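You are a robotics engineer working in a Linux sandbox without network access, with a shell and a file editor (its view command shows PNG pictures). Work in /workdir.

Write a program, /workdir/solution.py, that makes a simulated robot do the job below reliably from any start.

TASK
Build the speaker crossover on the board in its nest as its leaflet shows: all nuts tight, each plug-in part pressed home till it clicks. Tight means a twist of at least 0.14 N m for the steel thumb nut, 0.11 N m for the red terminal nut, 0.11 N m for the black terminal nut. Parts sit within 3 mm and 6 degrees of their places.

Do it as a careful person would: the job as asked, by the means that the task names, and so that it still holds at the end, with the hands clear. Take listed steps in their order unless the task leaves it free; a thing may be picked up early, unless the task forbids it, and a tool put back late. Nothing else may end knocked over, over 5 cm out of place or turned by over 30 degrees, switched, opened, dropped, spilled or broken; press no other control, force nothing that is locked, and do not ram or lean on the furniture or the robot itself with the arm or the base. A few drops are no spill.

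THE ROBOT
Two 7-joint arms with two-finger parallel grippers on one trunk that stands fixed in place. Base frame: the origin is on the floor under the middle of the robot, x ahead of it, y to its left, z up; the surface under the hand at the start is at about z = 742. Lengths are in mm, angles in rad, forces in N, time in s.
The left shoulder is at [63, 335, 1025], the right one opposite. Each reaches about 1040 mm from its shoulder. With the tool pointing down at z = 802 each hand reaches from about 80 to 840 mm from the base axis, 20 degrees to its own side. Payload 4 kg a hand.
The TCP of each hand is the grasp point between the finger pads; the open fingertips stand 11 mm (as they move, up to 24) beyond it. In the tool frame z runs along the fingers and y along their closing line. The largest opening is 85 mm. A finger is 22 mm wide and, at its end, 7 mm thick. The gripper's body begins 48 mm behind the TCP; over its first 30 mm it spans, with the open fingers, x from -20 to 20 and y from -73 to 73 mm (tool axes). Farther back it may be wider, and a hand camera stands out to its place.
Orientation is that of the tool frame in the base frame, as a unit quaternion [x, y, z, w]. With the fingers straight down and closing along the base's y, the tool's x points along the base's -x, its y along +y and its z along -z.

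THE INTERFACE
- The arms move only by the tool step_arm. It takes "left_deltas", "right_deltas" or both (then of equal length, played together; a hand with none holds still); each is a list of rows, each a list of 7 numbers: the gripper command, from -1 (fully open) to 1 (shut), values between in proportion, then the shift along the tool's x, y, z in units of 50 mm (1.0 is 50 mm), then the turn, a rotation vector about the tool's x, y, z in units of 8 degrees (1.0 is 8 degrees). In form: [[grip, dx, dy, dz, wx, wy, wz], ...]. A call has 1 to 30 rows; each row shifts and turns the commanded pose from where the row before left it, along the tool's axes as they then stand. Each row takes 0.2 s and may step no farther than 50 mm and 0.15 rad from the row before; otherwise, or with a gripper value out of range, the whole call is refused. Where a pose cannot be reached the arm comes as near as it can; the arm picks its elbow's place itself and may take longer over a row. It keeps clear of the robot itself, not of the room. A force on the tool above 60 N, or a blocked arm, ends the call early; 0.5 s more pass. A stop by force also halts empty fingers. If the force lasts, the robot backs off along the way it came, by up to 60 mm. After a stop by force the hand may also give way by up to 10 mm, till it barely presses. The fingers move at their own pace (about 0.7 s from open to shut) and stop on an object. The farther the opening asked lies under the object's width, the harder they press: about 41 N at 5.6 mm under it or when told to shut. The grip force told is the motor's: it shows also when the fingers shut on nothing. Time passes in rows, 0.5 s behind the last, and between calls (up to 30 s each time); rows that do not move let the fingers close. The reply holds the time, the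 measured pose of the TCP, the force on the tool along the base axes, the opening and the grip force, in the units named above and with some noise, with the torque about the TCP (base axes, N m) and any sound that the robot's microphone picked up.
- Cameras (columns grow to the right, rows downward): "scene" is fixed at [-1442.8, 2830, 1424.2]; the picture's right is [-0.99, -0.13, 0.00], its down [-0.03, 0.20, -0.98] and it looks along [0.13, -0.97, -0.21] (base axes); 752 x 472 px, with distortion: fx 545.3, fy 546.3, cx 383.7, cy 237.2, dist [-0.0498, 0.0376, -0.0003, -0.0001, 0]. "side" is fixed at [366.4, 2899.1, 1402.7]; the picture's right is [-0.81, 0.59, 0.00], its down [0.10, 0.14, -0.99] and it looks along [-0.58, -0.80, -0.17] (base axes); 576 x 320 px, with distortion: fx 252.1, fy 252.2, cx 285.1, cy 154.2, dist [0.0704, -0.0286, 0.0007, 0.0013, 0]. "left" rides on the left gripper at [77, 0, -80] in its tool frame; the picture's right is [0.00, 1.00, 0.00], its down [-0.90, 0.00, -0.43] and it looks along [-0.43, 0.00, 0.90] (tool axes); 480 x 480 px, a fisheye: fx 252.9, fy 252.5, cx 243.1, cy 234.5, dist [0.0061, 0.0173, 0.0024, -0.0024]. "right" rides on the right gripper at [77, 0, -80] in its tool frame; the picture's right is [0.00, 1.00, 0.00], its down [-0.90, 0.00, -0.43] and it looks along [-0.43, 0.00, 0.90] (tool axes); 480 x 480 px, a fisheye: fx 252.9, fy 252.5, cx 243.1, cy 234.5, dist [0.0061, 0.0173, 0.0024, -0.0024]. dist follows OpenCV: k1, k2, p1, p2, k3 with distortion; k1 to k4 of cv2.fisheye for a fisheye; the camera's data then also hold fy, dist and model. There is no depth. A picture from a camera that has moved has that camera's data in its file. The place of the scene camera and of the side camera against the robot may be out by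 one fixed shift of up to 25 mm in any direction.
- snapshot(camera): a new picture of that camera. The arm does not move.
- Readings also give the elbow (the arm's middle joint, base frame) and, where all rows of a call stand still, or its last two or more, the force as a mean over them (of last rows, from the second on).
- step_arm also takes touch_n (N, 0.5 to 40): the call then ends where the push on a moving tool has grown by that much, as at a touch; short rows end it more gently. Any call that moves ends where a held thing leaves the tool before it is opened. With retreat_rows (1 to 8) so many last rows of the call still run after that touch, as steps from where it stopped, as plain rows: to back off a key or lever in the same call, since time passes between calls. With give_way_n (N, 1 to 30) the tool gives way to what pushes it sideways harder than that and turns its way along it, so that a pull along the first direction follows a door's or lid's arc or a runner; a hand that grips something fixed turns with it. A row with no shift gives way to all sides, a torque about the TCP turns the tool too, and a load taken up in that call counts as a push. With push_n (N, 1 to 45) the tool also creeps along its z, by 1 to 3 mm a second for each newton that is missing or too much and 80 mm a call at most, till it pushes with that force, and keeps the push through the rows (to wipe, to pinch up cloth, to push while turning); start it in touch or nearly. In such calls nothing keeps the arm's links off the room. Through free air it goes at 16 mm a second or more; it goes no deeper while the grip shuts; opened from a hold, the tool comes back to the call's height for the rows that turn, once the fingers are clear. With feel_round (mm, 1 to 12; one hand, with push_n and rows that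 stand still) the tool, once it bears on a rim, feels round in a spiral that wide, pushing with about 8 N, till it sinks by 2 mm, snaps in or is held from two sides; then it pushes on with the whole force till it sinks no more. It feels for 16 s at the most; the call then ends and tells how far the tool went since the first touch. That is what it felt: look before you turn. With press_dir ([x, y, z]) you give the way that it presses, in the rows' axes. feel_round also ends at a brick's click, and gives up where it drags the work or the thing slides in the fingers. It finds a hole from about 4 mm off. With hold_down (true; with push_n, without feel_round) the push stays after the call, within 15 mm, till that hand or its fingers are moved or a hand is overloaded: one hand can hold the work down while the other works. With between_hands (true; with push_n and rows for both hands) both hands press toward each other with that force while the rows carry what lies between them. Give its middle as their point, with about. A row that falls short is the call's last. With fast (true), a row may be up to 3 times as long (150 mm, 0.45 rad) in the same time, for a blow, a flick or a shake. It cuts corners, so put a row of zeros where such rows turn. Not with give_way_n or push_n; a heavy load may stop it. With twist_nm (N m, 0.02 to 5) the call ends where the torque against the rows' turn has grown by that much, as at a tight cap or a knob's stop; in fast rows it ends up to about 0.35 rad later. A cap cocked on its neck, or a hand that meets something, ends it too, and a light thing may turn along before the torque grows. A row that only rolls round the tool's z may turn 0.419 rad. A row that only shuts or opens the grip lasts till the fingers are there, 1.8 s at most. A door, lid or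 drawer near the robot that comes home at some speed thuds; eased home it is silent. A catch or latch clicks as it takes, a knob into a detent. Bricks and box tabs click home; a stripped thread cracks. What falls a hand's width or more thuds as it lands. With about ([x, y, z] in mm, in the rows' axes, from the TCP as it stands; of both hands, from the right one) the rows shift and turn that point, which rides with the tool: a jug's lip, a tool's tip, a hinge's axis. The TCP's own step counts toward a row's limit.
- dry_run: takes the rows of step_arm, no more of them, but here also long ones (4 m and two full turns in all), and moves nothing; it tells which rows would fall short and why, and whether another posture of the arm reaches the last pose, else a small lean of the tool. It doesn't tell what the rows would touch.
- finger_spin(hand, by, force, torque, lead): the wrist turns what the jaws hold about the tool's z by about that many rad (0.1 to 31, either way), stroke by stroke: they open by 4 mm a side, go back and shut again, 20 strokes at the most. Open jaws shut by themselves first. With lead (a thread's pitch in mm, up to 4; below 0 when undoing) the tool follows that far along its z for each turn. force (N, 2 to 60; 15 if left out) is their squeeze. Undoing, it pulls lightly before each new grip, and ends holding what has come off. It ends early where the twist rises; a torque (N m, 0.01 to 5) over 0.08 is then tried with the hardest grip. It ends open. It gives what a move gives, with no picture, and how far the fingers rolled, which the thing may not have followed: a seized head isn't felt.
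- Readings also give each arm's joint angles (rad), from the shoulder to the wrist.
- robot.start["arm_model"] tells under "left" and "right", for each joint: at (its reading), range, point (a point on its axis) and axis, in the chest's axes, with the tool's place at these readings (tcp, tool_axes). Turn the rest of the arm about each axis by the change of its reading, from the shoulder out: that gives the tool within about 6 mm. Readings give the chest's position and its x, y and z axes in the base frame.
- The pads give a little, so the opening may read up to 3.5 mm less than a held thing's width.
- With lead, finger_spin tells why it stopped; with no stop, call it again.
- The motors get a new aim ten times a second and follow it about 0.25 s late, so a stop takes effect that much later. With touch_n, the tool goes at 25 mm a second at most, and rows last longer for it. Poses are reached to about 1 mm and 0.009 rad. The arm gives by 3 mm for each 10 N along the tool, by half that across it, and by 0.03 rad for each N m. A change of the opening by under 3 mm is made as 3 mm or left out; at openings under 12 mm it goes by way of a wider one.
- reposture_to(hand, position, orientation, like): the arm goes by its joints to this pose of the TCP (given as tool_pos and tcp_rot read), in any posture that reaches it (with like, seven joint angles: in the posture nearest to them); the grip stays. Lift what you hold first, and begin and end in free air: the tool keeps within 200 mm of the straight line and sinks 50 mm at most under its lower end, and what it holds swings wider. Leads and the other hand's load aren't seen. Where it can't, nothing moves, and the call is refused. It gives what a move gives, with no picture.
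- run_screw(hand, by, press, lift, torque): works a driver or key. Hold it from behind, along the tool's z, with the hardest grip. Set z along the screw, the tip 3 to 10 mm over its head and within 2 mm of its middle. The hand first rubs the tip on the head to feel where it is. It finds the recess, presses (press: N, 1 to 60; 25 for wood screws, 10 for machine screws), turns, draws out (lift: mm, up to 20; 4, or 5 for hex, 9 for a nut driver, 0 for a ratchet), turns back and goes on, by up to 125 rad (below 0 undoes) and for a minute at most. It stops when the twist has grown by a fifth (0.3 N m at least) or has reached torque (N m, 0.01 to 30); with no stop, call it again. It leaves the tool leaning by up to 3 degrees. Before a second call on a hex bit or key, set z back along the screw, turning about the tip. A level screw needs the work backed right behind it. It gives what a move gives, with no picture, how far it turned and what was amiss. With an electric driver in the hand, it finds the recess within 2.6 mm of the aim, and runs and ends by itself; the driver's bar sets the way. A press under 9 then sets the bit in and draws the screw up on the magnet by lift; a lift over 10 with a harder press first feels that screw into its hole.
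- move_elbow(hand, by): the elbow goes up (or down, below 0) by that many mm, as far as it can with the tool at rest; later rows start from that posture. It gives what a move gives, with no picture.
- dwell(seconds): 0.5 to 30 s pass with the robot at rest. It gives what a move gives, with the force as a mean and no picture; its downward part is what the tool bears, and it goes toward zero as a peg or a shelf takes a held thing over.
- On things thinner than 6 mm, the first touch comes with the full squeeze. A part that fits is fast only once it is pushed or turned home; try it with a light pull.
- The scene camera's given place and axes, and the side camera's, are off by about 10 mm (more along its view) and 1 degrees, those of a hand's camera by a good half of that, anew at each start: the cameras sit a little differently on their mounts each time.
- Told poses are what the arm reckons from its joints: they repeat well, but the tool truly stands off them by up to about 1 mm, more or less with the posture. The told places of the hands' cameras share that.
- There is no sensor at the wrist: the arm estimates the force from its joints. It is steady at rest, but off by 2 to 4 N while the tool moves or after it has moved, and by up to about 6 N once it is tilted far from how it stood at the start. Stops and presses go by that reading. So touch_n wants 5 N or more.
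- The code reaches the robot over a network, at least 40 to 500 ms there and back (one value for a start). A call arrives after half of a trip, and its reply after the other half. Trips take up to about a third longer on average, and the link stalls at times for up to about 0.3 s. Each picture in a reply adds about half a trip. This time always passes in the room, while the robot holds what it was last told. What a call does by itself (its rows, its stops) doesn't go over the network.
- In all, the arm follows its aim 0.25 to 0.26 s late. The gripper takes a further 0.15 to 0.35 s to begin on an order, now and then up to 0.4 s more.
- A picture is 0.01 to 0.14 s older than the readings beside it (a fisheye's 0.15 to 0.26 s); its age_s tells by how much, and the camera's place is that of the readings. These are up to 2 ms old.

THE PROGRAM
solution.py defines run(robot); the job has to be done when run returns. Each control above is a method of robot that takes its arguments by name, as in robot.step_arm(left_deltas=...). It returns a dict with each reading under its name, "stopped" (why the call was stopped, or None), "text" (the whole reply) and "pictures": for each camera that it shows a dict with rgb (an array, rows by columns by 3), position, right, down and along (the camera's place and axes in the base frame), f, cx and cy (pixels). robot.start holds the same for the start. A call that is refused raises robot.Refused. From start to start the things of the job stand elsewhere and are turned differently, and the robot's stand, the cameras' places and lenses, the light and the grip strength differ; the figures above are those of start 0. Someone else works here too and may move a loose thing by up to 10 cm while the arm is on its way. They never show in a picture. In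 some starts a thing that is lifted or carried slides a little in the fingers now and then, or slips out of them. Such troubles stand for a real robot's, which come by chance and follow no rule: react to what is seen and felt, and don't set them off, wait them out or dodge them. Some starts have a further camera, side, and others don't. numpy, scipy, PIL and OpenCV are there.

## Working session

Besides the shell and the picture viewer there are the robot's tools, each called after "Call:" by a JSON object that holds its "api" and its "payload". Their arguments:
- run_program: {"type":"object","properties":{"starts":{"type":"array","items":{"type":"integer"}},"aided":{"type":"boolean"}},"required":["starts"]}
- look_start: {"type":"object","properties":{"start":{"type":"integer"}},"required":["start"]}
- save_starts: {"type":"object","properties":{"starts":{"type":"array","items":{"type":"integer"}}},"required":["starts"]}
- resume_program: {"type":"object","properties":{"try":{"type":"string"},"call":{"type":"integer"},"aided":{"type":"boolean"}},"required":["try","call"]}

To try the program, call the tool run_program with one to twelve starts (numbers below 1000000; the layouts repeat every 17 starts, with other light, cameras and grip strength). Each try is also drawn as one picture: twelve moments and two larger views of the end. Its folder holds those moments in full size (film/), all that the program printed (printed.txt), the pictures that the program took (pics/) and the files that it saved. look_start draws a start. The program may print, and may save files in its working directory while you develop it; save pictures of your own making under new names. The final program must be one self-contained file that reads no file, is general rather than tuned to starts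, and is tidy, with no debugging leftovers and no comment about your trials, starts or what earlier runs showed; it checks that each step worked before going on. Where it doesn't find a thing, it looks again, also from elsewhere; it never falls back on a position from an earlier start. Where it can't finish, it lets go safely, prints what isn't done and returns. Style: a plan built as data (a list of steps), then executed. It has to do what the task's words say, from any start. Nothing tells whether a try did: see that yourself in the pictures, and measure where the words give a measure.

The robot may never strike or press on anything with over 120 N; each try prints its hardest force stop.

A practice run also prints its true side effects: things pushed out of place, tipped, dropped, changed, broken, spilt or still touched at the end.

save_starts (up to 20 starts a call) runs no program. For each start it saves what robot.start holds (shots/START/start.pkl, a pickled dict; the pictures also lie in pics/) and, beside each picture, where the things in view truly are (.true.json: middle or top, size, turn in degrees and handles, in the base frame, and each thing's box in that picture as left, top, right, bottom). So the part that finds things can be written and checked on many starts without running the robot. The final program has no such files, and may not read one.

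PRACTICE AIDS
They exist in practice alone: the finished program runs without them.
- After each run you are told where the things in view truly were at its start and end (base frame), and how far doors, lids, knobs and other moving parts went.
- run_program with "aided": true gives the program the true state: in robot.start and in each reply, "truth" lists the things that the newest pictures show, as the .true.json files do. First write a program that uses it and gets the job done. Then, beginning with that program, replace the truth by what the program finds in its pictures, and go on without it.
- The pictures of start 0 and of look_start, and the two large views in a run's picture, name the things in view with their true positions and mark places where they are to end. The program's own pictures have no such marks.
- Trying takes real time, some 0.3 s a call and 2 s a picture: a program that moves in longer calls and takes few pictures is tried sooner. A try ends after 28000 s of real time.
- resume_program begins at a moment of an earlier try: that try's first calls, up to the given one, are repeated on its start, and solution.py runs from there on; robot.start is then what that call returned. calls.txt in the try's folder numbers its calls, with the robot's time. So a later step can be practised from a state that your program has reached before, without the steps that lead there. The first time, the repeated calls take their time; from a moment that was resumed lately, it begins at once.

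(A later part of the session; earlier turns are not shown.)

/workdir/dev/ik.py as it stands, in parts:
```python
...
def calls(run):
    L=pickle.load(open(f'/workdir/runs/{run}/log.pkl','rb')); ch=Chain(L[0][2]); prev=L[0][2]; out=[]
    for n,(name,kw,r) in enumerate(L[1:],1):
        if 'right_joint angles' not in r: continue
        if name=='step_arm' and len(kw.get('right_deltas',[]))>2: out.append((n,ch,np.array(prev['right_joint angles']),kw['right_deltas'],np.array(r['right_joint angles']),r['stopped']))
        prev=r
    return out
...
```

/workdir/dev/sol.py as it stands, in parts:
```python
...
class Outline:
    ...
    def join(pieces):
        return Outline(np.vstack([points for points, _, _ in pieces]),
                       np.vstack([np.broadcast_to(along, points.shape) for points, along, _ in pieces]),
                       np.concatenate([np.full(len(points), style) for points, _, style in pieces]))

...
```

Call:
{"api": "run_program", "payload": {"starts": [618,619,620,621,622,623,624,625,626,627,628,731]}}

```text
start 618: the program ran to its end; ended at 2701 s after 1187 calls; force stops 0; side effects: none; picture: runs/021_start618/film.png
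truly, at the start (base frame, mm): large copper coil middle [342.0, -279.0, 753.0], turned 133.0 degrees; white clamp disc middle [551.0, -247.0, 746.0], turned 37.0 degrees; medium copper coil middle [375.0, -450.0, 751.0], turned 134.0 degrees; white clamp disc middle [709.0, -424.0, 746.0], turned -144.0 degrees; small copper coil middle [451.0, -265.0, 751.0], turned 121.0 degrees; white clamp disc middle [608.0, -244.0, 746.0], turned 155.0 degrees; red terminal nut middle [717.0, -512.0, 751.0], turned 148.0 degrees; black terminal nut middle [537.0, -622.0, 751.0], turned -73.0 degrees; steel thumb nut middle [653.0, -146.0, 749.0], turned 152.0 degrees; steel thumb nut middle [815.0, -163.0, 749.0], turned 174.0 degrees; steel thumb nut middle [489.0, -205.0, 749.0], turned 26.0 degrees; red capacitor middle [563.0, -844.0, 751.0], turned -128.0 degrees; yellow capacitor middle [396.0, -526.0, 749.0], turned -154.0 degrees; blue capacitor middle [327.0, -548.0, 747.0], turned 82.0 degrees; blue capacitor middle [388.0, -632.0, 747.0], turned 130.0 degrees; white resistor middle [646.0, -632.0, 748.0], turned 69.0 degrees
truly, at the end (base frame, mm): large copper coil middle [617.0, -350.0, 773.0], turned 129.0 degrees; white clamp disc middle [617.0, -435.0, 786.0], turned 42.0 degrees; medium copper coil middle [617.0, -434.0, 771.0], turned 138.0 degrees; white clamp disc middle [617.0, -350.0, 790.0], turned -109.0 degrees; small copper coil middle [617.0, -515.0, 769.0], turned 124.0 degrees; white clamp disc middle [617.0, -515.0, 782.0], turned 151.0 degrees; red terminal nut middle [507.0, -322.0, 781.0], turned 114.0 degrees; black terminal nut middle [507.0, -362.0, 781.0], turned -66.0 degrees; steel thumb nut middle [617.0, -514.0, 793.0], turned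 151.0 degrees; steel thumb nut middle [617.0, -349.0, 801.0], turned 157.0 degrees; steel thumb nut middle [617.0, -434.0, 797.0], turned 17.0 degrees; red capacitor middle [555.0, -342.0, 775.0], turned -90.0 degrees; yellow capacitor middle [555.0, -406.0, 773.0], turned -90.0 degrees; blue capacitor middle [555.0, -526.0, 771.0], turned -90.0 degrees; blue capacitor middle [555.0, -468.0, 771.0], turned -90.0 degrees; white resistor middle [507.0, -432.0, 777.0], turned -90.0 degrees
All parts are on.

start 619: the program ran to its end; ended at 3057 s after 1217 calls; force stops 0; side effects: none; picture: runs/021_start619/film.png
truly, at the start (base frame, mm): large copper coil middle [415.0, -440.0, 753.0], turned 167.0 degrees; white clamp disc middle [466.0, -195.0, 744.0], turned -93.0 degrees; medium copper coil middle [602.0, -265.0, 753.0], turned 35.0 degrees; white clamp disc middle [409.0, -278.0, 744.0], turned -27.0 degrees; white clamp disc middle [773.0, -443.0, 746.0], turned -27.0 degrees; red terminal nut middle [543.0, -843.0, 751.0], turned 36.0 degrees; black terminal nut middle [815.0, -741.0, 751.0], turned -1.0 degrees; steel thumb nut middle [792.0, -335.0, 749.0], turned 117.0 degrees; steel thumb nut middle [745.0, -158.0, 749.0], turned 24.0 degrees; steel thumb nut middle [521.0, -286.0, 749.0], turned 114.0 degrees; red capacitor middle [652.0, -858.0, 752.0], turned 165.0 degrees; yellow capacitor middle [437.0, -726.0, 749.0], turned 147.0 degrees; blue capacitor middle [518.0, -737.0, 749.0], turned 34.0 degrees; blue capacitor middle [519.0, -674.0, 749.0], turned -100.0 degrees; white resistor middle [375.0, -560.0, 746.0], turned 9.0 degrees; white resistor middle [392.0, -646.0, 746.0], turned -13.0 degrees
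truly, at the end (base frame, mm): large copper coil middle [667.0, -399.0, 773.0], turned 163.0 degrees; white clamp disc middle [667.0, -484.0, 786.0], turned -97.0 degrees; medium copper coil middle [668.0, -485.0, 771.0], turned 31.0 degrees; white clamp disc middle [667.0, -564.0, 782.0], turned -32.0 degrees; small copper coil middle [667.0, -564.0, 769.0], turned 132.0 degrees; white clamp disc middle [667.0, -399.0, 790.0], turned -27.0 degrees; red terminal nut middle [557.0, -372.0, 781.0], turned 37.0 degrees; black terminal nut middle [557.0, -412.0, 781.0], turned -3.0 degrees; steel thumb nut middle [667.0, -485.0, 797.0], turned 109.0 degrees; steel thumb nut middle [667.0, -565.0, 793.0], turned 17.0 degrees; steel thumb nut middle [667.0, -400.0, 801.0], turned 104.0 degrees; red capacitor middle [605.0, -392.0, 775.0], turned -90.0 degrees; yellow capacitor middle [605.0, -456.0, 773.0], turned -90.0 degrees; blue capacitor middle [605.0, -518.0, 771.0], turned -90.0 degrees; blue capacitor middle [605.0, -576.0, 771.0], turned -90.0 degrees; white resistor middle [557.0, -482.0, 777.0], turned -90.0 degrees
All parts are on.

start 620: the program ran to its end; ended at 2576 s after 1165 calls; force stops 0; side effects: none; picture: runs/021_start620/film.png
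truly, at the start (base frame, mm): large copper coil middle [383.0, -298.0, 753.0], turned 70.0 degrees; white clamp disc middle [476.0, -267.0, 746.0], turned -111.0 degrees; medium copper coil middle [820.0, -192.0, 753.0], turned 152.0 degrees; white clamp disc middle [673.0, -233.0, 746.0], turned 15.0 degrees; small copper coil middle [712.0, -365.0, 751.0], turned -88.0 degrees; white clamp disc middle [693.0, -123.0, 746.0], turned -173.0 degrees; red terminal nut middle [422.0, -453.0, 749.0], turned 67.0 degrees; black terminal nut middle [489.0, -705.0, 751.0], turned 78.0 degrees; steel thumb nut middle [360.0, -102.0, 747.0], turned 124.0 degrees; steel thumb nut middle [438.0, -131.0, 747.0], turned 124.0 degrees; steel thumb nut middle [533.0, -230.0, 749.0], turned 106.0 degrees; red capacitor middle [733.0, -604.0, 753.0], turned -30.0 degrees; yellow capacitor middle [719.0, -665.0, 751.0], turned -36.0 degrees; blue capacitor middle [584.0, -732.0, 749.0], turned -41.0 degrees; blue capacitor middle [662.0, -770.0, 749.0], turned 163.0 degrees; white resistor middle [400.0, -709.0, 746.0], turned 37.0 degrees
truly, at the end (base frame, mm): large copper coil middle [616.0, -350.0, 773.0], turned 68.0 degrees; white clamp disc middle [616.0, -515.0, 782.0], turned -75.0 degrees; medium copper coil middle [617.0, -436.0, 771.0], turned 153.0 degrees; white clamp disc middle [616.0, -435.0, 786.0], turned 10.0 degrees; small copper coil middle [616.0, -515.0, 769.0], turned -85.0 degrees; white clamp disc middle [616.0, -351.0, 790.0], turned -178.0 degrees; red terminal nut middle [506.0, -324.0, 781.0], turned 73.0 degrees; black terminal nut middle [506.0, -364.0, 781.0], turned 77.0 degrees; steel thumb nut middle [616.0, -436.0, 797.0], turned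 109.0 degrees; steel thumb nut middle [616.0, -516.0, 793.0], turned 114.0 degrees; steel thumb nut middle [616.0, -351.0, 801.0], turned 96.0 degrees; red capacitor middle [554.0, -344.0, 775.0], turned -90.0 degrees; yellow capacitor middle [554.0, -408.0, 773.0], turned -90.0 degrees; blue capacitor middle [554.0, -528.0, 771.0], turned -90.0 degrees; blue capacitor middle [554.0, -470.0, 771.0], turned -90.0 degrees; white resistor middle [506.0, -401.0, 777.0], turned -90.0 degrees
All parts are on.

start 621: the program ran to its end; ended at 2902 s after 1307 calls; force stops 0; side effects: none; picture: runs/021_start621/film.png
truly, at the start (base frame, mm): large copper coil middle [704.0, -188.0, 755.0], turned -104.0 degrees; white clamp disc middle [541.0, -141.0, 746.0], turned -83.0 degrees; medium copper coil middle [368.0, -473.0, 751.0], turned -134.0 degrees; white clamp disc middle [343.0, -108.0, 744.0], turned 27.0 degrees; small copper coil middle [723.0, -523.0, 751.0], turned -87.0 degrees; white clamp disc middle [391.0, -166.0, 744.0], turned -145.0 degrees; red terminal nut middle [397.0, -237.0, 749.0], turned -112.0 degrees; black terminal nut middle [733.0, -580.0, 751.0], turned 136.0 degrees; steel thumb nut middle [838.0, -158.0, 749.0], turned 71.0 degrees; steel thumb nut middle [459.0, -244.0, 749.0], turned 155.0 degrees; steel thumb nut middle [777.0, -182.0, 749.0], turned 37.0 degrees; red capacitor middle [388.0, -645.0, 751.0], turned 110.0 degrees; yellow capacitor middle [690.0, -765.0, 751.0], turned 34.0 degrees; blue capacitor middle [631.0, -708.0, 749.0], turned -27.0 degrees; blue capacitor middle [620.0, -758.0, 749.0], turned 8.0 degrees; white resistor middle [727.0, -639.0, 748.0], turned 45.0 degrees
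truly, at the end (base frame, mm): large copper coil middle [616.0, -350.0, 773.0], turned -108.0 degrees; white clamp disc middle [616.0, -435.0, 786.0], turned -88.0 degrees; medium copper coil middle [616.0, -435.0, 771.0], turned -129.0 degrees; white clamp disc middle [615.0, -350.0, 790.0], turned 23.0 degrees; small copper coil middle [616.0, -515.0, 769.0], turned -91.0 degrees; white clamp disc middle [616.0, -515.0, 782.0], turned -150.0 degrees; red terminal nut middle [505.0, -324.0, 781.0], turned -105.0 degrees; black terminal nut middle [506.0, -364.0, 781.0], turned 140.0 degrees; steel thumb nut middle [616.0, -435.0, 797.0], turned 59.0 degrees; steel thumb nut middle [616.0, -515.0, 793.0], turned 148.0 degrees; steel thumb nut middle [616.0, -350.0, 801.0], turned 27.0 degrees; red capacitor middle [554.0, -343.0, 775.0], turned -90.0 degrees; yellow capacitor middle [554.0, -407.0, 773.0], turned -90.0 degrees; blue capacitor middle [554.0, -469.0, 771.0], turned -90.0 degrees; blue capacitor middle [554.0, -527.0, 771.0], turned -90.0 degrees; white resistor middle [506.0, -401.0, 777.0], turned -90.0 degrees
All parts are on.

start 622: the program ran to its end; ended at 2822 s after 1196 calls; force stops 0; side effects: none; picture: runs/021_start622/film.png
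truly, at the start (base frame, mm): large copper coil middle [726.0, -423.0, 755.0], turned 36.0 degrees; white clamp disc middle [429.0, -393.0, 744.0], turned 43.0 degrees; medium copper coil middle [680.0, -164.0, 753.0], turned -36.0 degrees; white clamp disc middle [374.0, -326.0, 744.0], turned 82.0 degrees; small copper coil middle [546.0, -114.0, 751.0], turned -1.0 degrees; white clamp disc middle [687.0, -89.0, 746.0], turned -104.0 degrees; red terminal nut middle [729.0, -767.0, 751.0], turned -39.0 degrees; black terminal nut middle [744.0, -581.0, 751.0], turned 37.0 degrees; steel thumb nut middle [518.0, -253.0, 749.0], turned -111.0 degrees; steel thumb nut middle [749.0, -326.0, 749.0], turned 156.0 degrees; steel thumb nut middle [344.0, -444.0, 747.0], turned -65.0 degrees; red capacitor middle [563.0, -667.0, 753.0], turned -57.0 degrees; yellow capacitor middle [683.0, -849.0, 749.0], turned -176.0 degrees; blue capacitor middle [395.0, -521.0, 747.0], turned -71.0 degrees; blue capacitor middle [457.0, -801.0, 749.0], turned 168.0 degrees; white resistor middle [529.0, -732.0, 748.0], turned -137.0 degrees
truly, at the end (base frame, mm): large copper coil middle [617.0, -350.0, 773.0], turned 32.0 degrees; white clamp disc middle [617.0, -435.0, 786.0], turned 48.0 degrees; medium copper coil middle [617.0, -435.0, 771.0], turned -32.0 degrees; white clamp disc middle [617.0, -515.0, 782.0], turned 87.0 degrees; small copper coil middle [616.0, -515.0, 769.0], turned 3.0 degrees; white clamp disc middle [617.0, -351.0, 790.0], turned -99.0 degrees; red terminal nut middle [507.0, -323.0, 781.0], turned -43.0 degrees; black terminal nut middle [507.0, -363.0, 781.0], turned 36.0 degrees; steel thumb nut middle [617.0, -435.0, 797.0], turned -115.0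 degrees; steel thumb nut middle [617.0, -350.0, 801.0], turned -73.0 degrees; steel thumb nut middle [617.0, -515.0, 793.0], turned -74.0 degrees; red capacitor middle [555.0, -343.0, 775.0], turned -90.0 degrees; yellow capacitor middle [555.0, -407.0, 773.0], turned -90.0 degrees; blue capacitor middle [555.0, -469.0, 771.0], turned -90.0 degrees; blue capacitor middle [555.0, -527.0, 771.0], turned -90.0 degrees; white resistor middle [507.0, -400.0, 777.0], turned -90.0 degrees
All parts are on.

start 623: the program ran to its end; ended at 2544 s after 1143 calls; force stops 0; side effects: none; picture: runs/021_start623/film.png
truly, at the start (base frame, mm): large copper coil middle [517.0, -205.0, 755.0], turned 43.0 degrees; white clamp disc middle [411.0, -77.0, 744.0], turned 63.0 degrees; medium copper coil middle [671.0, -138.0, 753.0], turned -129.0 degrees; white clamp disc middle [701.0, -420.0, 746.0], turned 82.0 degrees; small copper coil middle [340.0, -209.0, 749.0], turned 171.0 degrees; white clamp disc middle [662.0, -257.0, 746.0], turned -150.0 degrees; red terminal nut middle [420.0, -405.0, 749.0], turned 9.0 degrees; black terminal nut middle [722.0, -493.0, 751.0], turned 107.0 degrees; steel thumb nut middle [741.0, -338.0, 749.0], turned 116.0 degrees; steel thumb nut middle [544.0, -126.0, 749.0], turned -4.0 degrees; steel thumb nut middle [437.0, -190.0, 747.0], turned 59.0 degrees; red capacitor middle [474.0, -788.0, 753.0], turned -86.0 degrees; yellow capacitor middle [423.0, -617.0, 749.0], turned -123.0 degrees; blue capacitor middle [552.0, -671.0, 749.0], turned -9.0 degrees; blue capacitor middle [669.0, -731.0, 749.0], turned 93.0 degrees; white resistor middle [422.0, -530.0, 746.0], turned -82.0 degrees
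truly, at the end (base frame, mm): large copper coil middle [617.0, -349.0, 773.0], turned 46.0 degrees; white clamp disc middle [616.0, -435.0, 786.0], turned 66.0 degrees; medium copper coil middle [617.0, -434.0, 771.0], turned -133.0 degrees; white clamp disc middle [617.0, -350.0, 790.0], turned 87.0 degrees; small copper coil middle [616.0, -514.0, 769.0], turned 174.0 degrees; white clamp disc middle [616.0, -514.0, 782.0], turned -175.0 degrees; red terminal nut middle [507.0, -322.0, 781.0], turned 6.0 degrees; black terminal nut middle [507.0, -362.0, 781.0], turned 80.0 degrees; steel thumb nut middle [616.0, -515.0, 793.0], turned 141.0 degrees; steel thumb nut middle [617.0, -350.0, 801.0], turned -21.0 degrees; steel thumb nut middle [616.0, -435.0, 797.0], turned 43.0 degrees; red capacitor middle [555.0, -342.0, 775.0], turned -90.0 degrees; yellow capacitor middle [555.0, -406.0, 773.0], turned -90.0 degrees; blue capacitor middle [554.0, -468.0, 771.0], turned -90.0 degrees; blue capacitor middle [554.0, -526.0, 771.0], turned -90.0 degrees; white resistor middle [507.0, -399.0, 777.0], turned -90.0 degrees
All parts are on.

start 624: the program ran to its end; ended at 2649 s after 1148 calls; force stops 0; side effects: none; picture: runs/021_start624/film.png
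truly, at the start (base frame, mm): large copper coil middle [345.0, -296.0, 753.0], turned 139.0 degrees; white clamp disc middle [740.0, -320.0, 746.0], turned -49.0 degrees; medium copper coil middle [443.0, -237.0, 753.0], turned 30.0 degrees; white clamp disc middle [730.0, -223.0, 746.0], turned 18.0 degrees; small copper coil middle [518.0, -307.0, 751.0], turned -77.0 degrees; white clamp disc middle [664.0, -265.0, 746.0], turned 134.0 degrees; red terminal nut middle [720.0, -390.0, 751.0], turned 14.0 degrees; black terminal nut middle [622.0, -753.0, 751.0], turned -120.0 degrees; steel thumb nut middle [420.0, -404.0, 747.0], turned 95.0 degrees; steel thumb nut middle [611.0, -226.0, 749.0], turned 18.0 degrees; steel thumb nut middle [593.0, -286.0, 749.0], turned 156.0 degrees; red capacitor middle [476.0, -849.0, 753.0], turned -26.0 degrees; yellow capacitor middle [454.0, -695.0, 751.0], turned 24.0 degrees; blue capacitor middle [607.0, -692.0, 749.0], turned 3.0 degrees; blue capacitor middle [384.0, -669.0, 747.0], turned -25.0 degrees; white resistor middle [609.0, -888.0, 746.0], turned -21.0 degrees
truly, at the end (base frame, mm): large copper coil middle [616.0, -400.0, 773.0], turned 137.0 degrees; white clamp disc middle [616.0, -484.0, 786.0], turned -63.0 degrees; medium copper coil middle [617.0, -485.0, 771.0], turned 29.0 degrees; white clamp disc middle [616.0, -400.0, 790.0], turned 24.0 degrees; small copper coil middle [616.0, -564.0, 769.0], turned -100.0 degrees; white clamp disc middle [616.0, -564.0, 782.0], turned 130.0 degrees; red terminal nut middle [506.0, -373.0, 781.0], turned 23.0 degrees; black terminal nut middle [506.0, -413.0, 781.0], turned -116.0 degrees; steel thumb nut middle [616.0, -485.0, 797.0], turned 88.0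 degrees; steel thumb nut middle [616.0, -565.0, 793.0], turned 16.0 degrees; steel thumb nut middle [616.0, -400.0, 801.0], turned 142.0 degrees; red capacitor middle [554.0, -393.0, 775.0], turned -90.0 degrees; yellow capacitor middle [554.0, -457.0, 773.0], turned -90.0 degrees; blue capacitor middle [554.0, -577.0, 771.0], turned -90.0 degrees; blue capacitor middle [554.0, -519.0, 771.0], turned -90.0 degrees; white resistor middle [506.0, -483.0, 777.0], turned -90.0 degrees
All parts are on.

start 625: the program ran to its end; ended at 3377 s after 1458 calls; force stops 0; side effects: none; picture: runs/021_start625/film.png
truly, at the start (base frame, mm): large copper coil middle [466.0, -248.0, 753.0], turned 62.0 degrees; white clamp disc middle [770.0, -162.0, 746.0], turned 93.0 degrees; medium copper coil middle [793.0, -227.0, 753.0], turned -152.0 degrees; white clamp disc middle [737.0, -435.0, 746.0], turned -27.0 degrees; small copper coil middle [429.0, -396.0, 749.0], turned 73.0 degrees; white clamp disc middle [613.0, -263.0, 746.0], turned -75.0 degrees; red terminal nut middle [492.0, -717.0, 749.0], turned 101.0 degrees; black terminal nut middle [505.0, -833.0, 751.0], turned -107.0 degrees; steel thumb nut middle [776.0, -545.0, 749.0], turned 135.0 degrees; steel thumb nut middle [554.0, -207.0, 749.0], turned -18.0 degrees; steel thumb nut middle [696.0, -253.0, 749.0], turned 12.0 degrees; red capacitor middle [461.0, -485.0, 751.0], turned -18.0 degrees; yellow capacitor middle [568.0, -669.0, 751.0], turned 20.0 degrees; blue capacitor middle [652.0, -817.0, 749.0], turned 107.0 degrees; blue capacitor middle [504.0, -658.0, 749.0], turned -83.0 degrees; white resistor middle [639.0, -689.0, 748.0], turned -31.0 degrees
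truly, at the end (base frame, mm): large copper coil middle [667.0, -401.0, 773.0], turned 66.0 degrees; white clamp disc middle [666.0, -486.0, 786.0], turned 95.0 degrees; medium copper coil middle [667.0, -486.0, 771.0], turned -155.0 degrees; white clamp disc middle [667.0, -401.0, 790.0], turned -32.0 degrees; small copper coil middle [666.0, -566.0, 769.0], turned 69.0 degrees; white clamp disc middle [667.0, -565.0, 782.0], turned -79.0 degrees; red terminal nut middle [557.0, -374.0, 781.0], turned 106.0 degrees; black terminal nut middle [557.0, -414.0, 781.0], turned -103.0 degrees; steel thumb nut middle [667.0, -566.0, 793.0], turned 142.0 degrees; steel thumb nut middle [667.0, -401.0, 801.0], turned -28.0 degrees; steel thumb nut middle [667.0, -486.0, 797.0], turned 177.0 degrees; red capacitor middle [605.0, -394.0, 775.0], turned -90.0 degrees; yellow capacitor middle [605.0, -458.0, 773.0], turned -90.0 degrees; blue capacitor middle [605.0, -578.0, 771.0], turned -90.0 degrees; blue capacitor middle [605.0, -520.0, 771.0], turned -90.0 degrees; white resistor middle [557.0, -484.0, 777.0], turned -90.0 degrees
All parts are on.

start 626: the program ran to its end; ended at 2771 s after 1102 calls; force stops 0; side effects: none; picture: runs/021_start626/film.png
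truly, at the start (base frame, mm): large copper coil middle [377.0, -344.0, 753.0], turned -110.0 degrees; white clamp disc middle [475.0, -229.0, 746.0], turned -126.0 degrees; medium copper coil middle [587.0, -206.0, 753.0], turned 31.0 degrees; white clamp disc middle [588.0, -141.0, 746.0], turned 136.0 degrees; small copper coil middle [832.0, -109.0, 751.0], turned -100.0 degrees; white clamp disc middle [668.0, -231.0, 746.0], turned 179.0 degrees; red terminal nut middle [614.0, -635.0, 751.0], turned -129.0 degrees; black terminal nut middle [566.0, -633.0, 751.0], turned 61.0 degrees; steel thumb nut middle [437.0, -35.0, 747.0], turned 33.0 degrees; steel thumb nut middle [739.0, -98.0, 749.0], turned -143.0 degrees; steel thumb nut middle [512.0, -134.0, 749.0], turned 73.0 degrees; red capacitor middle [377.0, -553.0, 751.0], turned 170.0 degrees; yellow capacitor middle [280.0, -609.0, 749.0], turned 139.0 degrees; blue capacitor middle [495.0, -749.0, 749.0], turned -140.0 degrees; blue capacitor middle [433.0, -526.0, 747.0], turned -176.0 degrees; white resistor middle [333.0, -710.0, 746.0], turned 106.0 degrees
truly, at the end (base frame, mm): large copper coil middle [617.0, -349.0, 773.0], turned -109.0 degrees; white clamp disc middle [617.0, -435.0, 786.0], turned -122.0 degrees; medium copper coil middle [617.0, -434.0, 771.0], turned 27.0 degrees; white clamp disc middle [617.0, -349.0, 790.0], turned 101.0 degrees; small copper coil middle [617.0, -514.0, 769.0], turned -96.0 degrees; white clamp disc middle [617.0, -514.0, 782.0], turned 174.0 degrees; red terminal nut middle [507.0, -323.0, 781.0], turned -131.0 degrees; black terminal nut middle [507.0, -363.0, 781.0], turned 67.0 degrees; steel thumb nut middle [617.0, -350.0, 801.0],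 turned 3.0 degrees; steel thumb nut middle [617.0, -515.0, 793.0], turned -157.0 degrees; steel thumb nut middle [617.0, -435.0, 797.0], turned 57.0 degrees; red capacitor middle [555.0, -343.0, 775.0], turned -90.0 degrees; yellow capacitor middle [555.0, -407.0, 773.0], turned -90.0 degrees; blue capacitor middle [555.0, -527.0, 771.0], turned -90.0 degrees; blue capacitor middle [555.0, -469.0, 771.0], turned -90.0 degrees; white resistor middle [507.0, -400.0, 777.0], turned -90.0 degrees
All parts are on.

start 627: the program ran to its end; ended at 2451 s after 1092 calls; force stops 0; side effects: none; picture: runs/021_start627/film.png
truly, at the start (base frame, mm): large copper coil middle [459.0, -218.0, 755.0], turned -47.0 degrees; white clamp disc middle [430.0, -293.0, 744.0], turned 43.0 degrees; medium copper coil middle [686.0, -304.0, 753.0], turned -40.0 degrees; white clamp disc middle [447.0, -496.0, 746.0], turned -153.0 degrees; small copper coil middle [684.0, -198.0, 751.0], turned -75.0 degrees; white clamp disc middle [721.0, -367.0, 746.0], turned 13.0 degrees; red terminal nut middle [376.0, -727.0, 749.0], turned 41.0 degrees; black terminal nut middle [742.0, -460.0, 751.0], turned 10.0 degrees; steel thumb nut middle [748.0, -225.0, 749.0], turned -71.0 degrees; steel thumb nut middle [556.0, -290.0, 749.0], turned -77.0 degrees; steel thumb nut middle [737.0, -416.0, 749.0], turned 144.0 degrees; red capacitor middle [593.0, -724.0, 753.0], turned -125.0 degrees; yellow capacitor middle [498.0, -687.0, 751.0], turned 136.0 degrees; blue capacitor middle [392.0, -608.0, 747.0], turned -36.0 degrees; blue capacitor middle [569.0, -860.0, 748.0], turned -99.0 degrees; white resistor middle [738.0, -527.0, 748.0], turned 41.0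 degrees
truly, at the end (base frame, mm): large copper coil middle [617.0, -399.0, 773.0], turned -44.0 degrees; white clamp disc middle [616.0, -564.0, 782.0], turned 39.0 degrees; medium copper coil middle [617.0, -485.0, 771.0], turned -36.0 degrees; white clamp disc middle [617.0, -484.0, 786.0], turned -161.0 degrees; small copper coil middle [617.0, -565.0, 769.0], turned -72.0 degrees; white clamp disc middle [617.0, -399.0, 790.0], turned 9.0 degrees; red terminal nut middle [507.0, -372.0, 781.0], turned 48.0 degrees; black terminal nut middle [507.0, -412.0, 781.0], turned 37.0 degrees; steel thumb nut middle [617.0, -399.0, 801.0], turned -76.0 degrees; steel thumb nut middle [617.0, -484.0, 797.0], turned -81.0 degrees; steel thumb nut middle [617.0, -564.0, 793.0], turned 111.0 degrees; red capacitor middle [555.0, -392.0, 775.0], turned -90.0 degrees; yellow capacitor middle [555.0, -456.0, 773.0], turned -90.0 degrees; blue capacitor middle [555.0, -518.0, 771.0], turned -90.0 degrees; blue capacitor middle [555.0, -576.0, 771.0], turned -90.0 degrees; white resistor middle [507.0, -482.0, 777.0], turned -90.0 degrees
All parts are on.

start 628: the program ran to its end; ended at 2728 s after 1080 calls; force stops 0; side effects: none; picture: runs/021_start628/film.png
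truly, at the start (base frame, mm): large copper coil middle [726.0, -361.0, 755.0], turned 62.0 degrees; white clamp disc middle [635.0, -241.0, 746.0], turned -30.0 degrees; medium copper coil middle [377.0, -457.0, 751.0], turned 57.0 degrees; white clamp disc middle [747.0, -133.0, 746.0], turned 115.0 degrees; small copper coil middle [548.0, -241.0, 751.0], turned -68.0 degrees; white clamp disc middle [371.0, -186.0, 744.0], turned -49.0 degrees; red terminal nut middle [521.0, -670.0, 751.0], turned -172.0 degrees; black terminal nut middle [359.0, -693.0, 749.0], turned 13.0 degrees; steel thumb nut middle [666.0, -135.0, 749.0], turned -35.0 degrees; steel thumb nut middle [675.0, -194.0, 749.0], turned 107.0 degrees; steel thumb nut middle [486.0, -213.0, 749.0], turned 51.0 degrees; red capacitor middle [412.0, -603.0, 751.0], turned 21.0 degrees; yellow capacitor middle [668.0, -668.0, 751.0], turned 71.0 degrees; blue capacitor middle [706.0, -529.0, 749.0], turned -15.0 degrees; blue capacitor middle [484.0, -725.0, 749.0], turned -65.0 degrees; white resistor middle [542.0, -609.0, 748.0], turned 12.0 degrees
truly, at the end (base frame, mm): large copper coil middle [617.0, -349.0, 773.0], turned 67.0 degrees; white clamp disc middle [616.0, -514.0, 782.0], turned -25.0 degrees; medium copper coil middle [617.0, -434.0, 771.0], turned 52.0 degrees; white clamp disc middle [617.0, -434.0, 786.0], turned 115.0 degrees; small copper coil middle [617.0, -514.0, 769.0], turned -65.0 degrees; white clamp disc middle [617.0, -349.0, 790.0], turned -44.0 degrees; red terminal nut middle [507.0, -322.0, 781.0], turned -166.0 degrees; black terminal nut middle [507.0, -362.0, 781.0], turned 17.0 degrees; steel thumb nut middle [617.0, -349.0, 801.0], turned -36.0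 degrees; steel thumb nut middle [617.0, -514.0, 793.0], turned 107.0 degrees; steel thumb nut middle [617.0, -434.0, 797.0], turned 47.0 degrees; red capacitor middle [555.0, -342.0, 775.0], turned -90.0 degrees; yellow capacitor middle [555.0, -406.0, 773.0], turned -90.0 degrees; blue capacitor middle [555.0, -526.0, 771.0], turned -90.0 degrees; blue capacitor middle [555.0, -468.0, 771.0], turned -90.0 degrees; white resistor middle [507.0, -432.0, 777.0], turned -90.0 degrees
All parts are on.

start 731: the program ran to its end; ended at 2434 s after 1042 calls; force stops 0; side effects: none; picture: runs/021_start731/film.png
truly, at the start (base frame, mm): large copper coil middle [528.0, -178.0, 755.0], turned -149.0 degrees; white clamp disc middle [746.0, -264.0, 746.0], turned 53.0 degrees; medium copper coil middle [373.0, -458.0, 751.0], turned -56.0 degrees; white clamp disc middle [589.0, -258.0, 746.0], turned -65.0 degrees; small copper coil middle [718.0, -324.0, 751.0], turned -131.0 degrees; white clamp disc middle [648.0, -133.0, 746.0], turned 146.0 degrees; red terminal nut middle [405.0, -826.0, 749.0], turned -164.0 degrees; black terminal nut middle [439.0, -474.0, 749.0], turned 111.0 degrees; steel thumb nut middle [707.0, -483.0, 749.0], turned -105.0 degrees; steel thumb nut middle [338.0, -203.0, 747.0], turned 85.0 degrees; steel thumb nut middle [644.0, -211.0, 749.0], turned -107.0 degrees; red capacitor middle [492.0, -768.0, 753.0], turned 136.0 degrees; yellow capacitor middle [371.0, -763.0, 749.0], turned -121.0 degrees; blue capacitor middle [713.0, -568.0, 749.0], turned 95.0 degrees; blue capacitor middle [641.0, -690.0, 749.0], turned -133.0 degrees; white resistor middle [425.0, -293.0, 746.0], turned -168.0 degrees
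truly, at the end (base frame, mm): large copper coil middle [617.0, -349.0, 773.0], turned -145.0 degrees; white clamp disc middle [617.0, -514.0, 782.0], turned 49.0 degrees; medium copper coil middle [617.0, -434.0, 771.0], turned -61.0 degrees; white clamp disc middle [617.0, -350.0, 790.0], turned -110.0 degrees; small copper coil middle [617.0, -515.0, 769.0], turned -153.0 degrees; white clamp disc middle [616.0, -435.0, 786.0], turned 142.0 degrees; red terminal nut middle [507.0, -323.0, 781.0], turned 143.0 degrees; black terminal nut middle [507.0, -363.0, 781.0], turned 117.0 degrees; steel thumb nut middle [617.0, -434.0, 797.0], turned -118.0 degrees; steel thumb nut middle [617.0, -514.0, 793.0], turned 69.0 degrees; steel thumb nut middle [617.0, -349.0, 801.0], turned -116.0 degrees; red capacitor middle [555.0, -342.0, 775.0], turned -90.0 degrees; yellow capacitor middle [555.0, -406.0, 773.0], turned -90.0 degrees; blue capacitor middle [555.0, -526.0, 771.0], turned -89.0 degrees; blue capacitor middle [555.0, -468.0, 771.0], turned -90.0 degrees; white resistor middle [507.0, -433.0, 777.0], turned -90.0 degrees
All parts are on.
```

```bash
cd /workdir && export OMP_NUM_THREADS=1 OPENBLAS_NUM_THREADS=1; cmp solution.py tmp/solution_021.py && echo same; cat dev/ends.py; python3 dev/ends.py 021; ls runs/021_start618; cat runs/021_start618/printed.txt; head -5 runs/021_start618/calls.txt
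```

```text
same
import sys,glob,cv2,numpy as np
# ends.py NNN: the last hand picture of each try -> tmp/a.png ; the end view of the film -> tmp/b.png
A=[];B=[]
for r in sorted(glob.glob(f'/workdir/runs/{sys.argv[1]}_*')):
    p=sorted(glob.glob(r+'/pics/*_right.png'),key=lambda p:int(p.split('/')[-1].split('_')[0]))[-1]
    im=cv2.imread(p)[:400,40:440].copy(); cv2.putText(im,r[-3:],(4,20),0,.7,(0,255,0),2); A.append(im)
    f=cv2.imread(r+'/film.png')[600:,760:1160].copy(); cv2.putText(f,r[-3:],(4,20),0,.7,(0,255,0),2); B.append(f)
for L,n in((A,'a'),(B,'b')):
    L+= [0*L[0]]*(-len(L)%4)
    cv2.imwrite(f'/workdir/tmp/{n}.png',np.vstack([np.hstack(L[i:i+4]) for i in range(0,len(L),4)]))
calls.txt
film
film.png
pics
printed.txt
solution.py
All parts are on.
1 4.3 s step_arm
2 6.2 s step_arm
3 7.2 s step_arm
4 7.3 s snapshot
5 13.1 s step_arm
```

View /workdir/tmp/a.png

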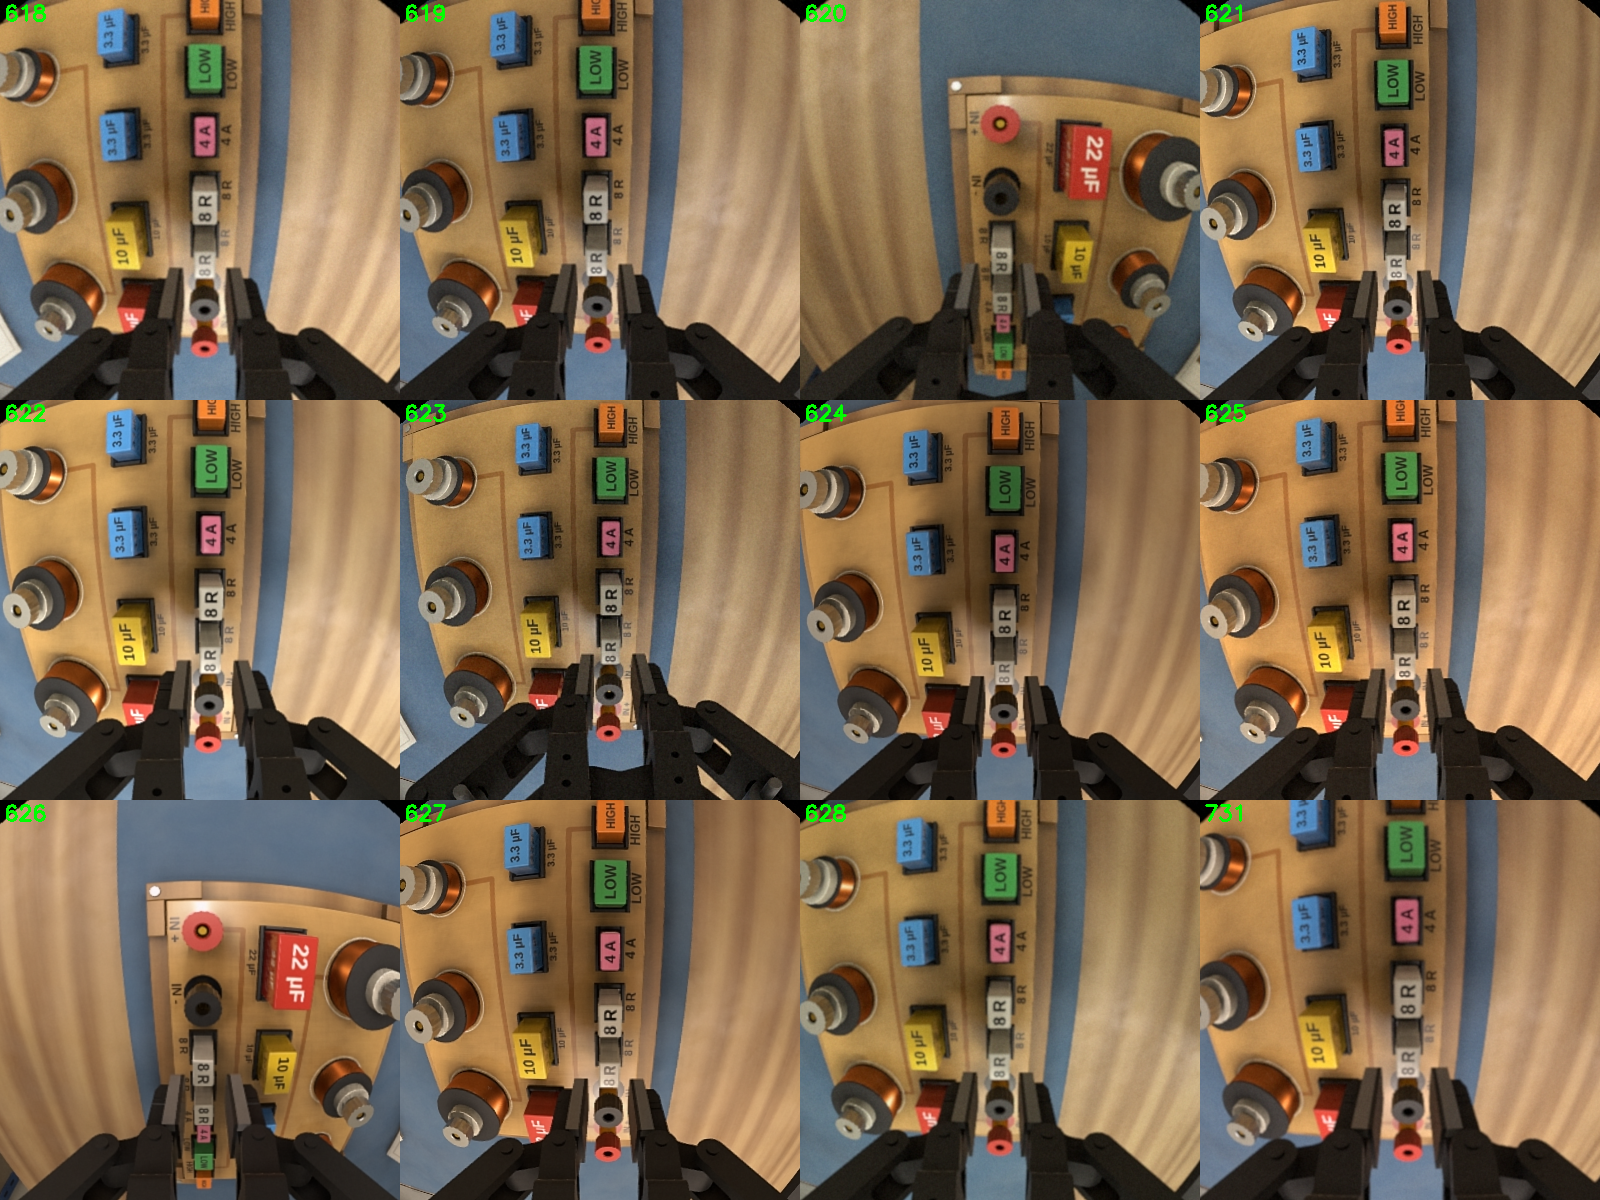

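View /workdir/tmp/b.png

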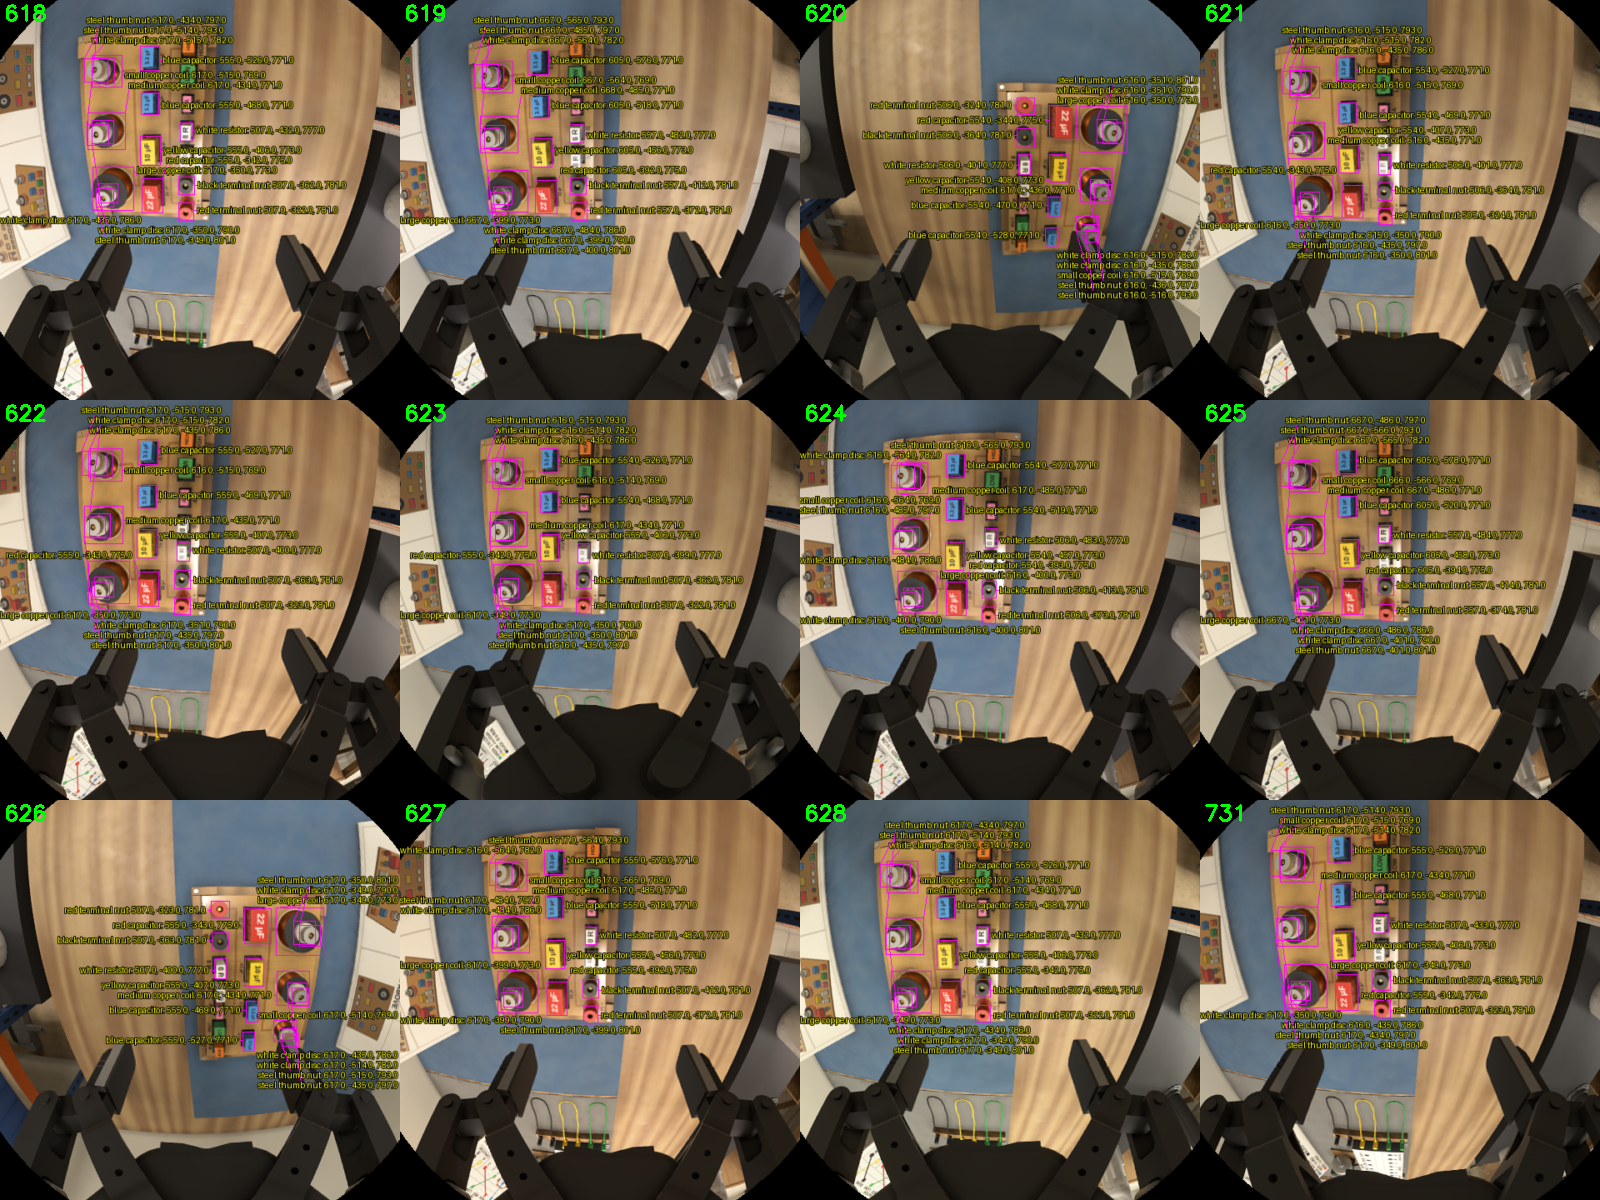

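```bash
cd /workdir && export OMP_NUM_THREADS=1 OPENBLAS_NUM_THREADS=1; cat > tmp/t_count.py <<'E'
import glob,re,sys
def episodes(run):
    C=[l.split()[-1] for l in open(run+'/calls.txt') if l.strip()]
    s=''.join({'step_arm':'s','snapshot':'P','reposture_to':'r','finger_spin':'F'}.get(c,'?') for c in C)
    return [(m.start(),s[max(0,m.start()-16):m.start()],m.group().count('P')) for m in re.finditer(r'(?:s?r+sP){4,}',s)][1:]
for run in sorted(glob.glob(f'/workdir/runs/{sys.argv[1]}_*')):
    print(run[-3:],episodes(run))
E
python3 tmp/t_count.py 021; echo; python3 tmp/t_count.py 020 | grep "^61[35]"; for s in 613 615; do grep -B1 "slipped out\|^ *lost" runs/020_start$s/trace.txt | grep -o "^#[0-9]*\|slipped out\|lost" | tr '\n' ' '; echo; done
```

```text
618 [(633, 'sssssPssrsPsssPs', 10)]
619 [(340, 'sssssPssrsPsssPs', 10)]
620 [(155, 'PssrsPsssPsssrrs', 10)]
621 [(577, 'ssrsPsssPsssrrrs', 10), (621, 'rsPsrsPsssPsssrs', 10), (834, 'ssPsssrrrrrrssss', 10)]
622 [(131, 'sFsssPssrsPsssPs', 10), (578, 'PsssPsssrrssssPs', 11), (977, 'sPsssPsssrrrrrss', 9)]
623 [(106, 'sFsssPssrsPsssPs', 10)]
624 []
625 [(465, 'ssPssrsPsssPssss', 10), (519, 'sssrrrrrrrrrrrrs', 10), (697, 'srsPsssPsssrrrrs', 10), (901, 'PsssPsssrrrrrrrs', 10), (1243, 'ssrsPsssPsssrrrs', 10)]
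626 [(269, 'sssssPssrsPsssPs', 10)]
627 []
628 [(108, 'sFsssPssrsPsssPs', 10)]
731 []

613 [(370, 'rsPsssPsssrrrsss', 10), (532, 'sPsssPsssrrrrsss', 10), (601, 'srsPsssPsssrrsss', 10), (698, 'srsPsssPsssrrsss', 10), (773, 'srsPsssPsssrrsss', 10), (873, 'srsPsssPsssrrsss', 10), (918, 'PsrrsPsssPsssrrs', 10), (968, 'sssPsssrrsssssPs', 11), (1356, 'rsPsssPsssrrrsss', 10), (1427, 'rsPsssPsssrrrsss', 10), (1564, 'sPsssrrrrrssPsss', 9), (1684, 'srsPsssPsssrrsss', 10), (1750, 'rsPsssPsssrrrrrs', 10), (1849, 'PsssPsssrrrrrsss', 15)]
615 [(71, 'rsPsssPsssrrrsss', 10), (117, 'srsPsssPsssrrsss', 10), (285, 'sPsssPsssrrrrsss', 10), (363, 'PsssPsssrrrrrsss', 10), (416, 'PsssrrrrrrssssPs', 11), (625, 'sPsssrrrrrrrrsss', 10), (754, 'srsPsssPsssrrsss', 10), (810, 'srrrrrrrrsssssPs', 11), (964, 'srsPsssPsssrrsss', 10)]
#369 slipped out #531 slipped out #600 slipped out #697 slipped out #772 slipped out #872 slipped out #917 slipped out lost #1355 slipped out #1426 slipped out #1563 slipped out #1683 slipped out #1749 slipped out #1848 slipped out 
#70 slipped out #116 slipped out #284 slipped out #362 slipped out lost #624 slipped out #753 slipped out lost #963 slipped out 
```

```bash
cd /workdir && cmp solution.py tmp/solution_021.py && echo same && python3 -m py_compile solution.py && echo compiles && wc -l solution.py && grep -nE "open\(|truth|pickle|imwrite|\.save\(" solution.py | head
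```

```text
same
compiles
1932 solution.py
```

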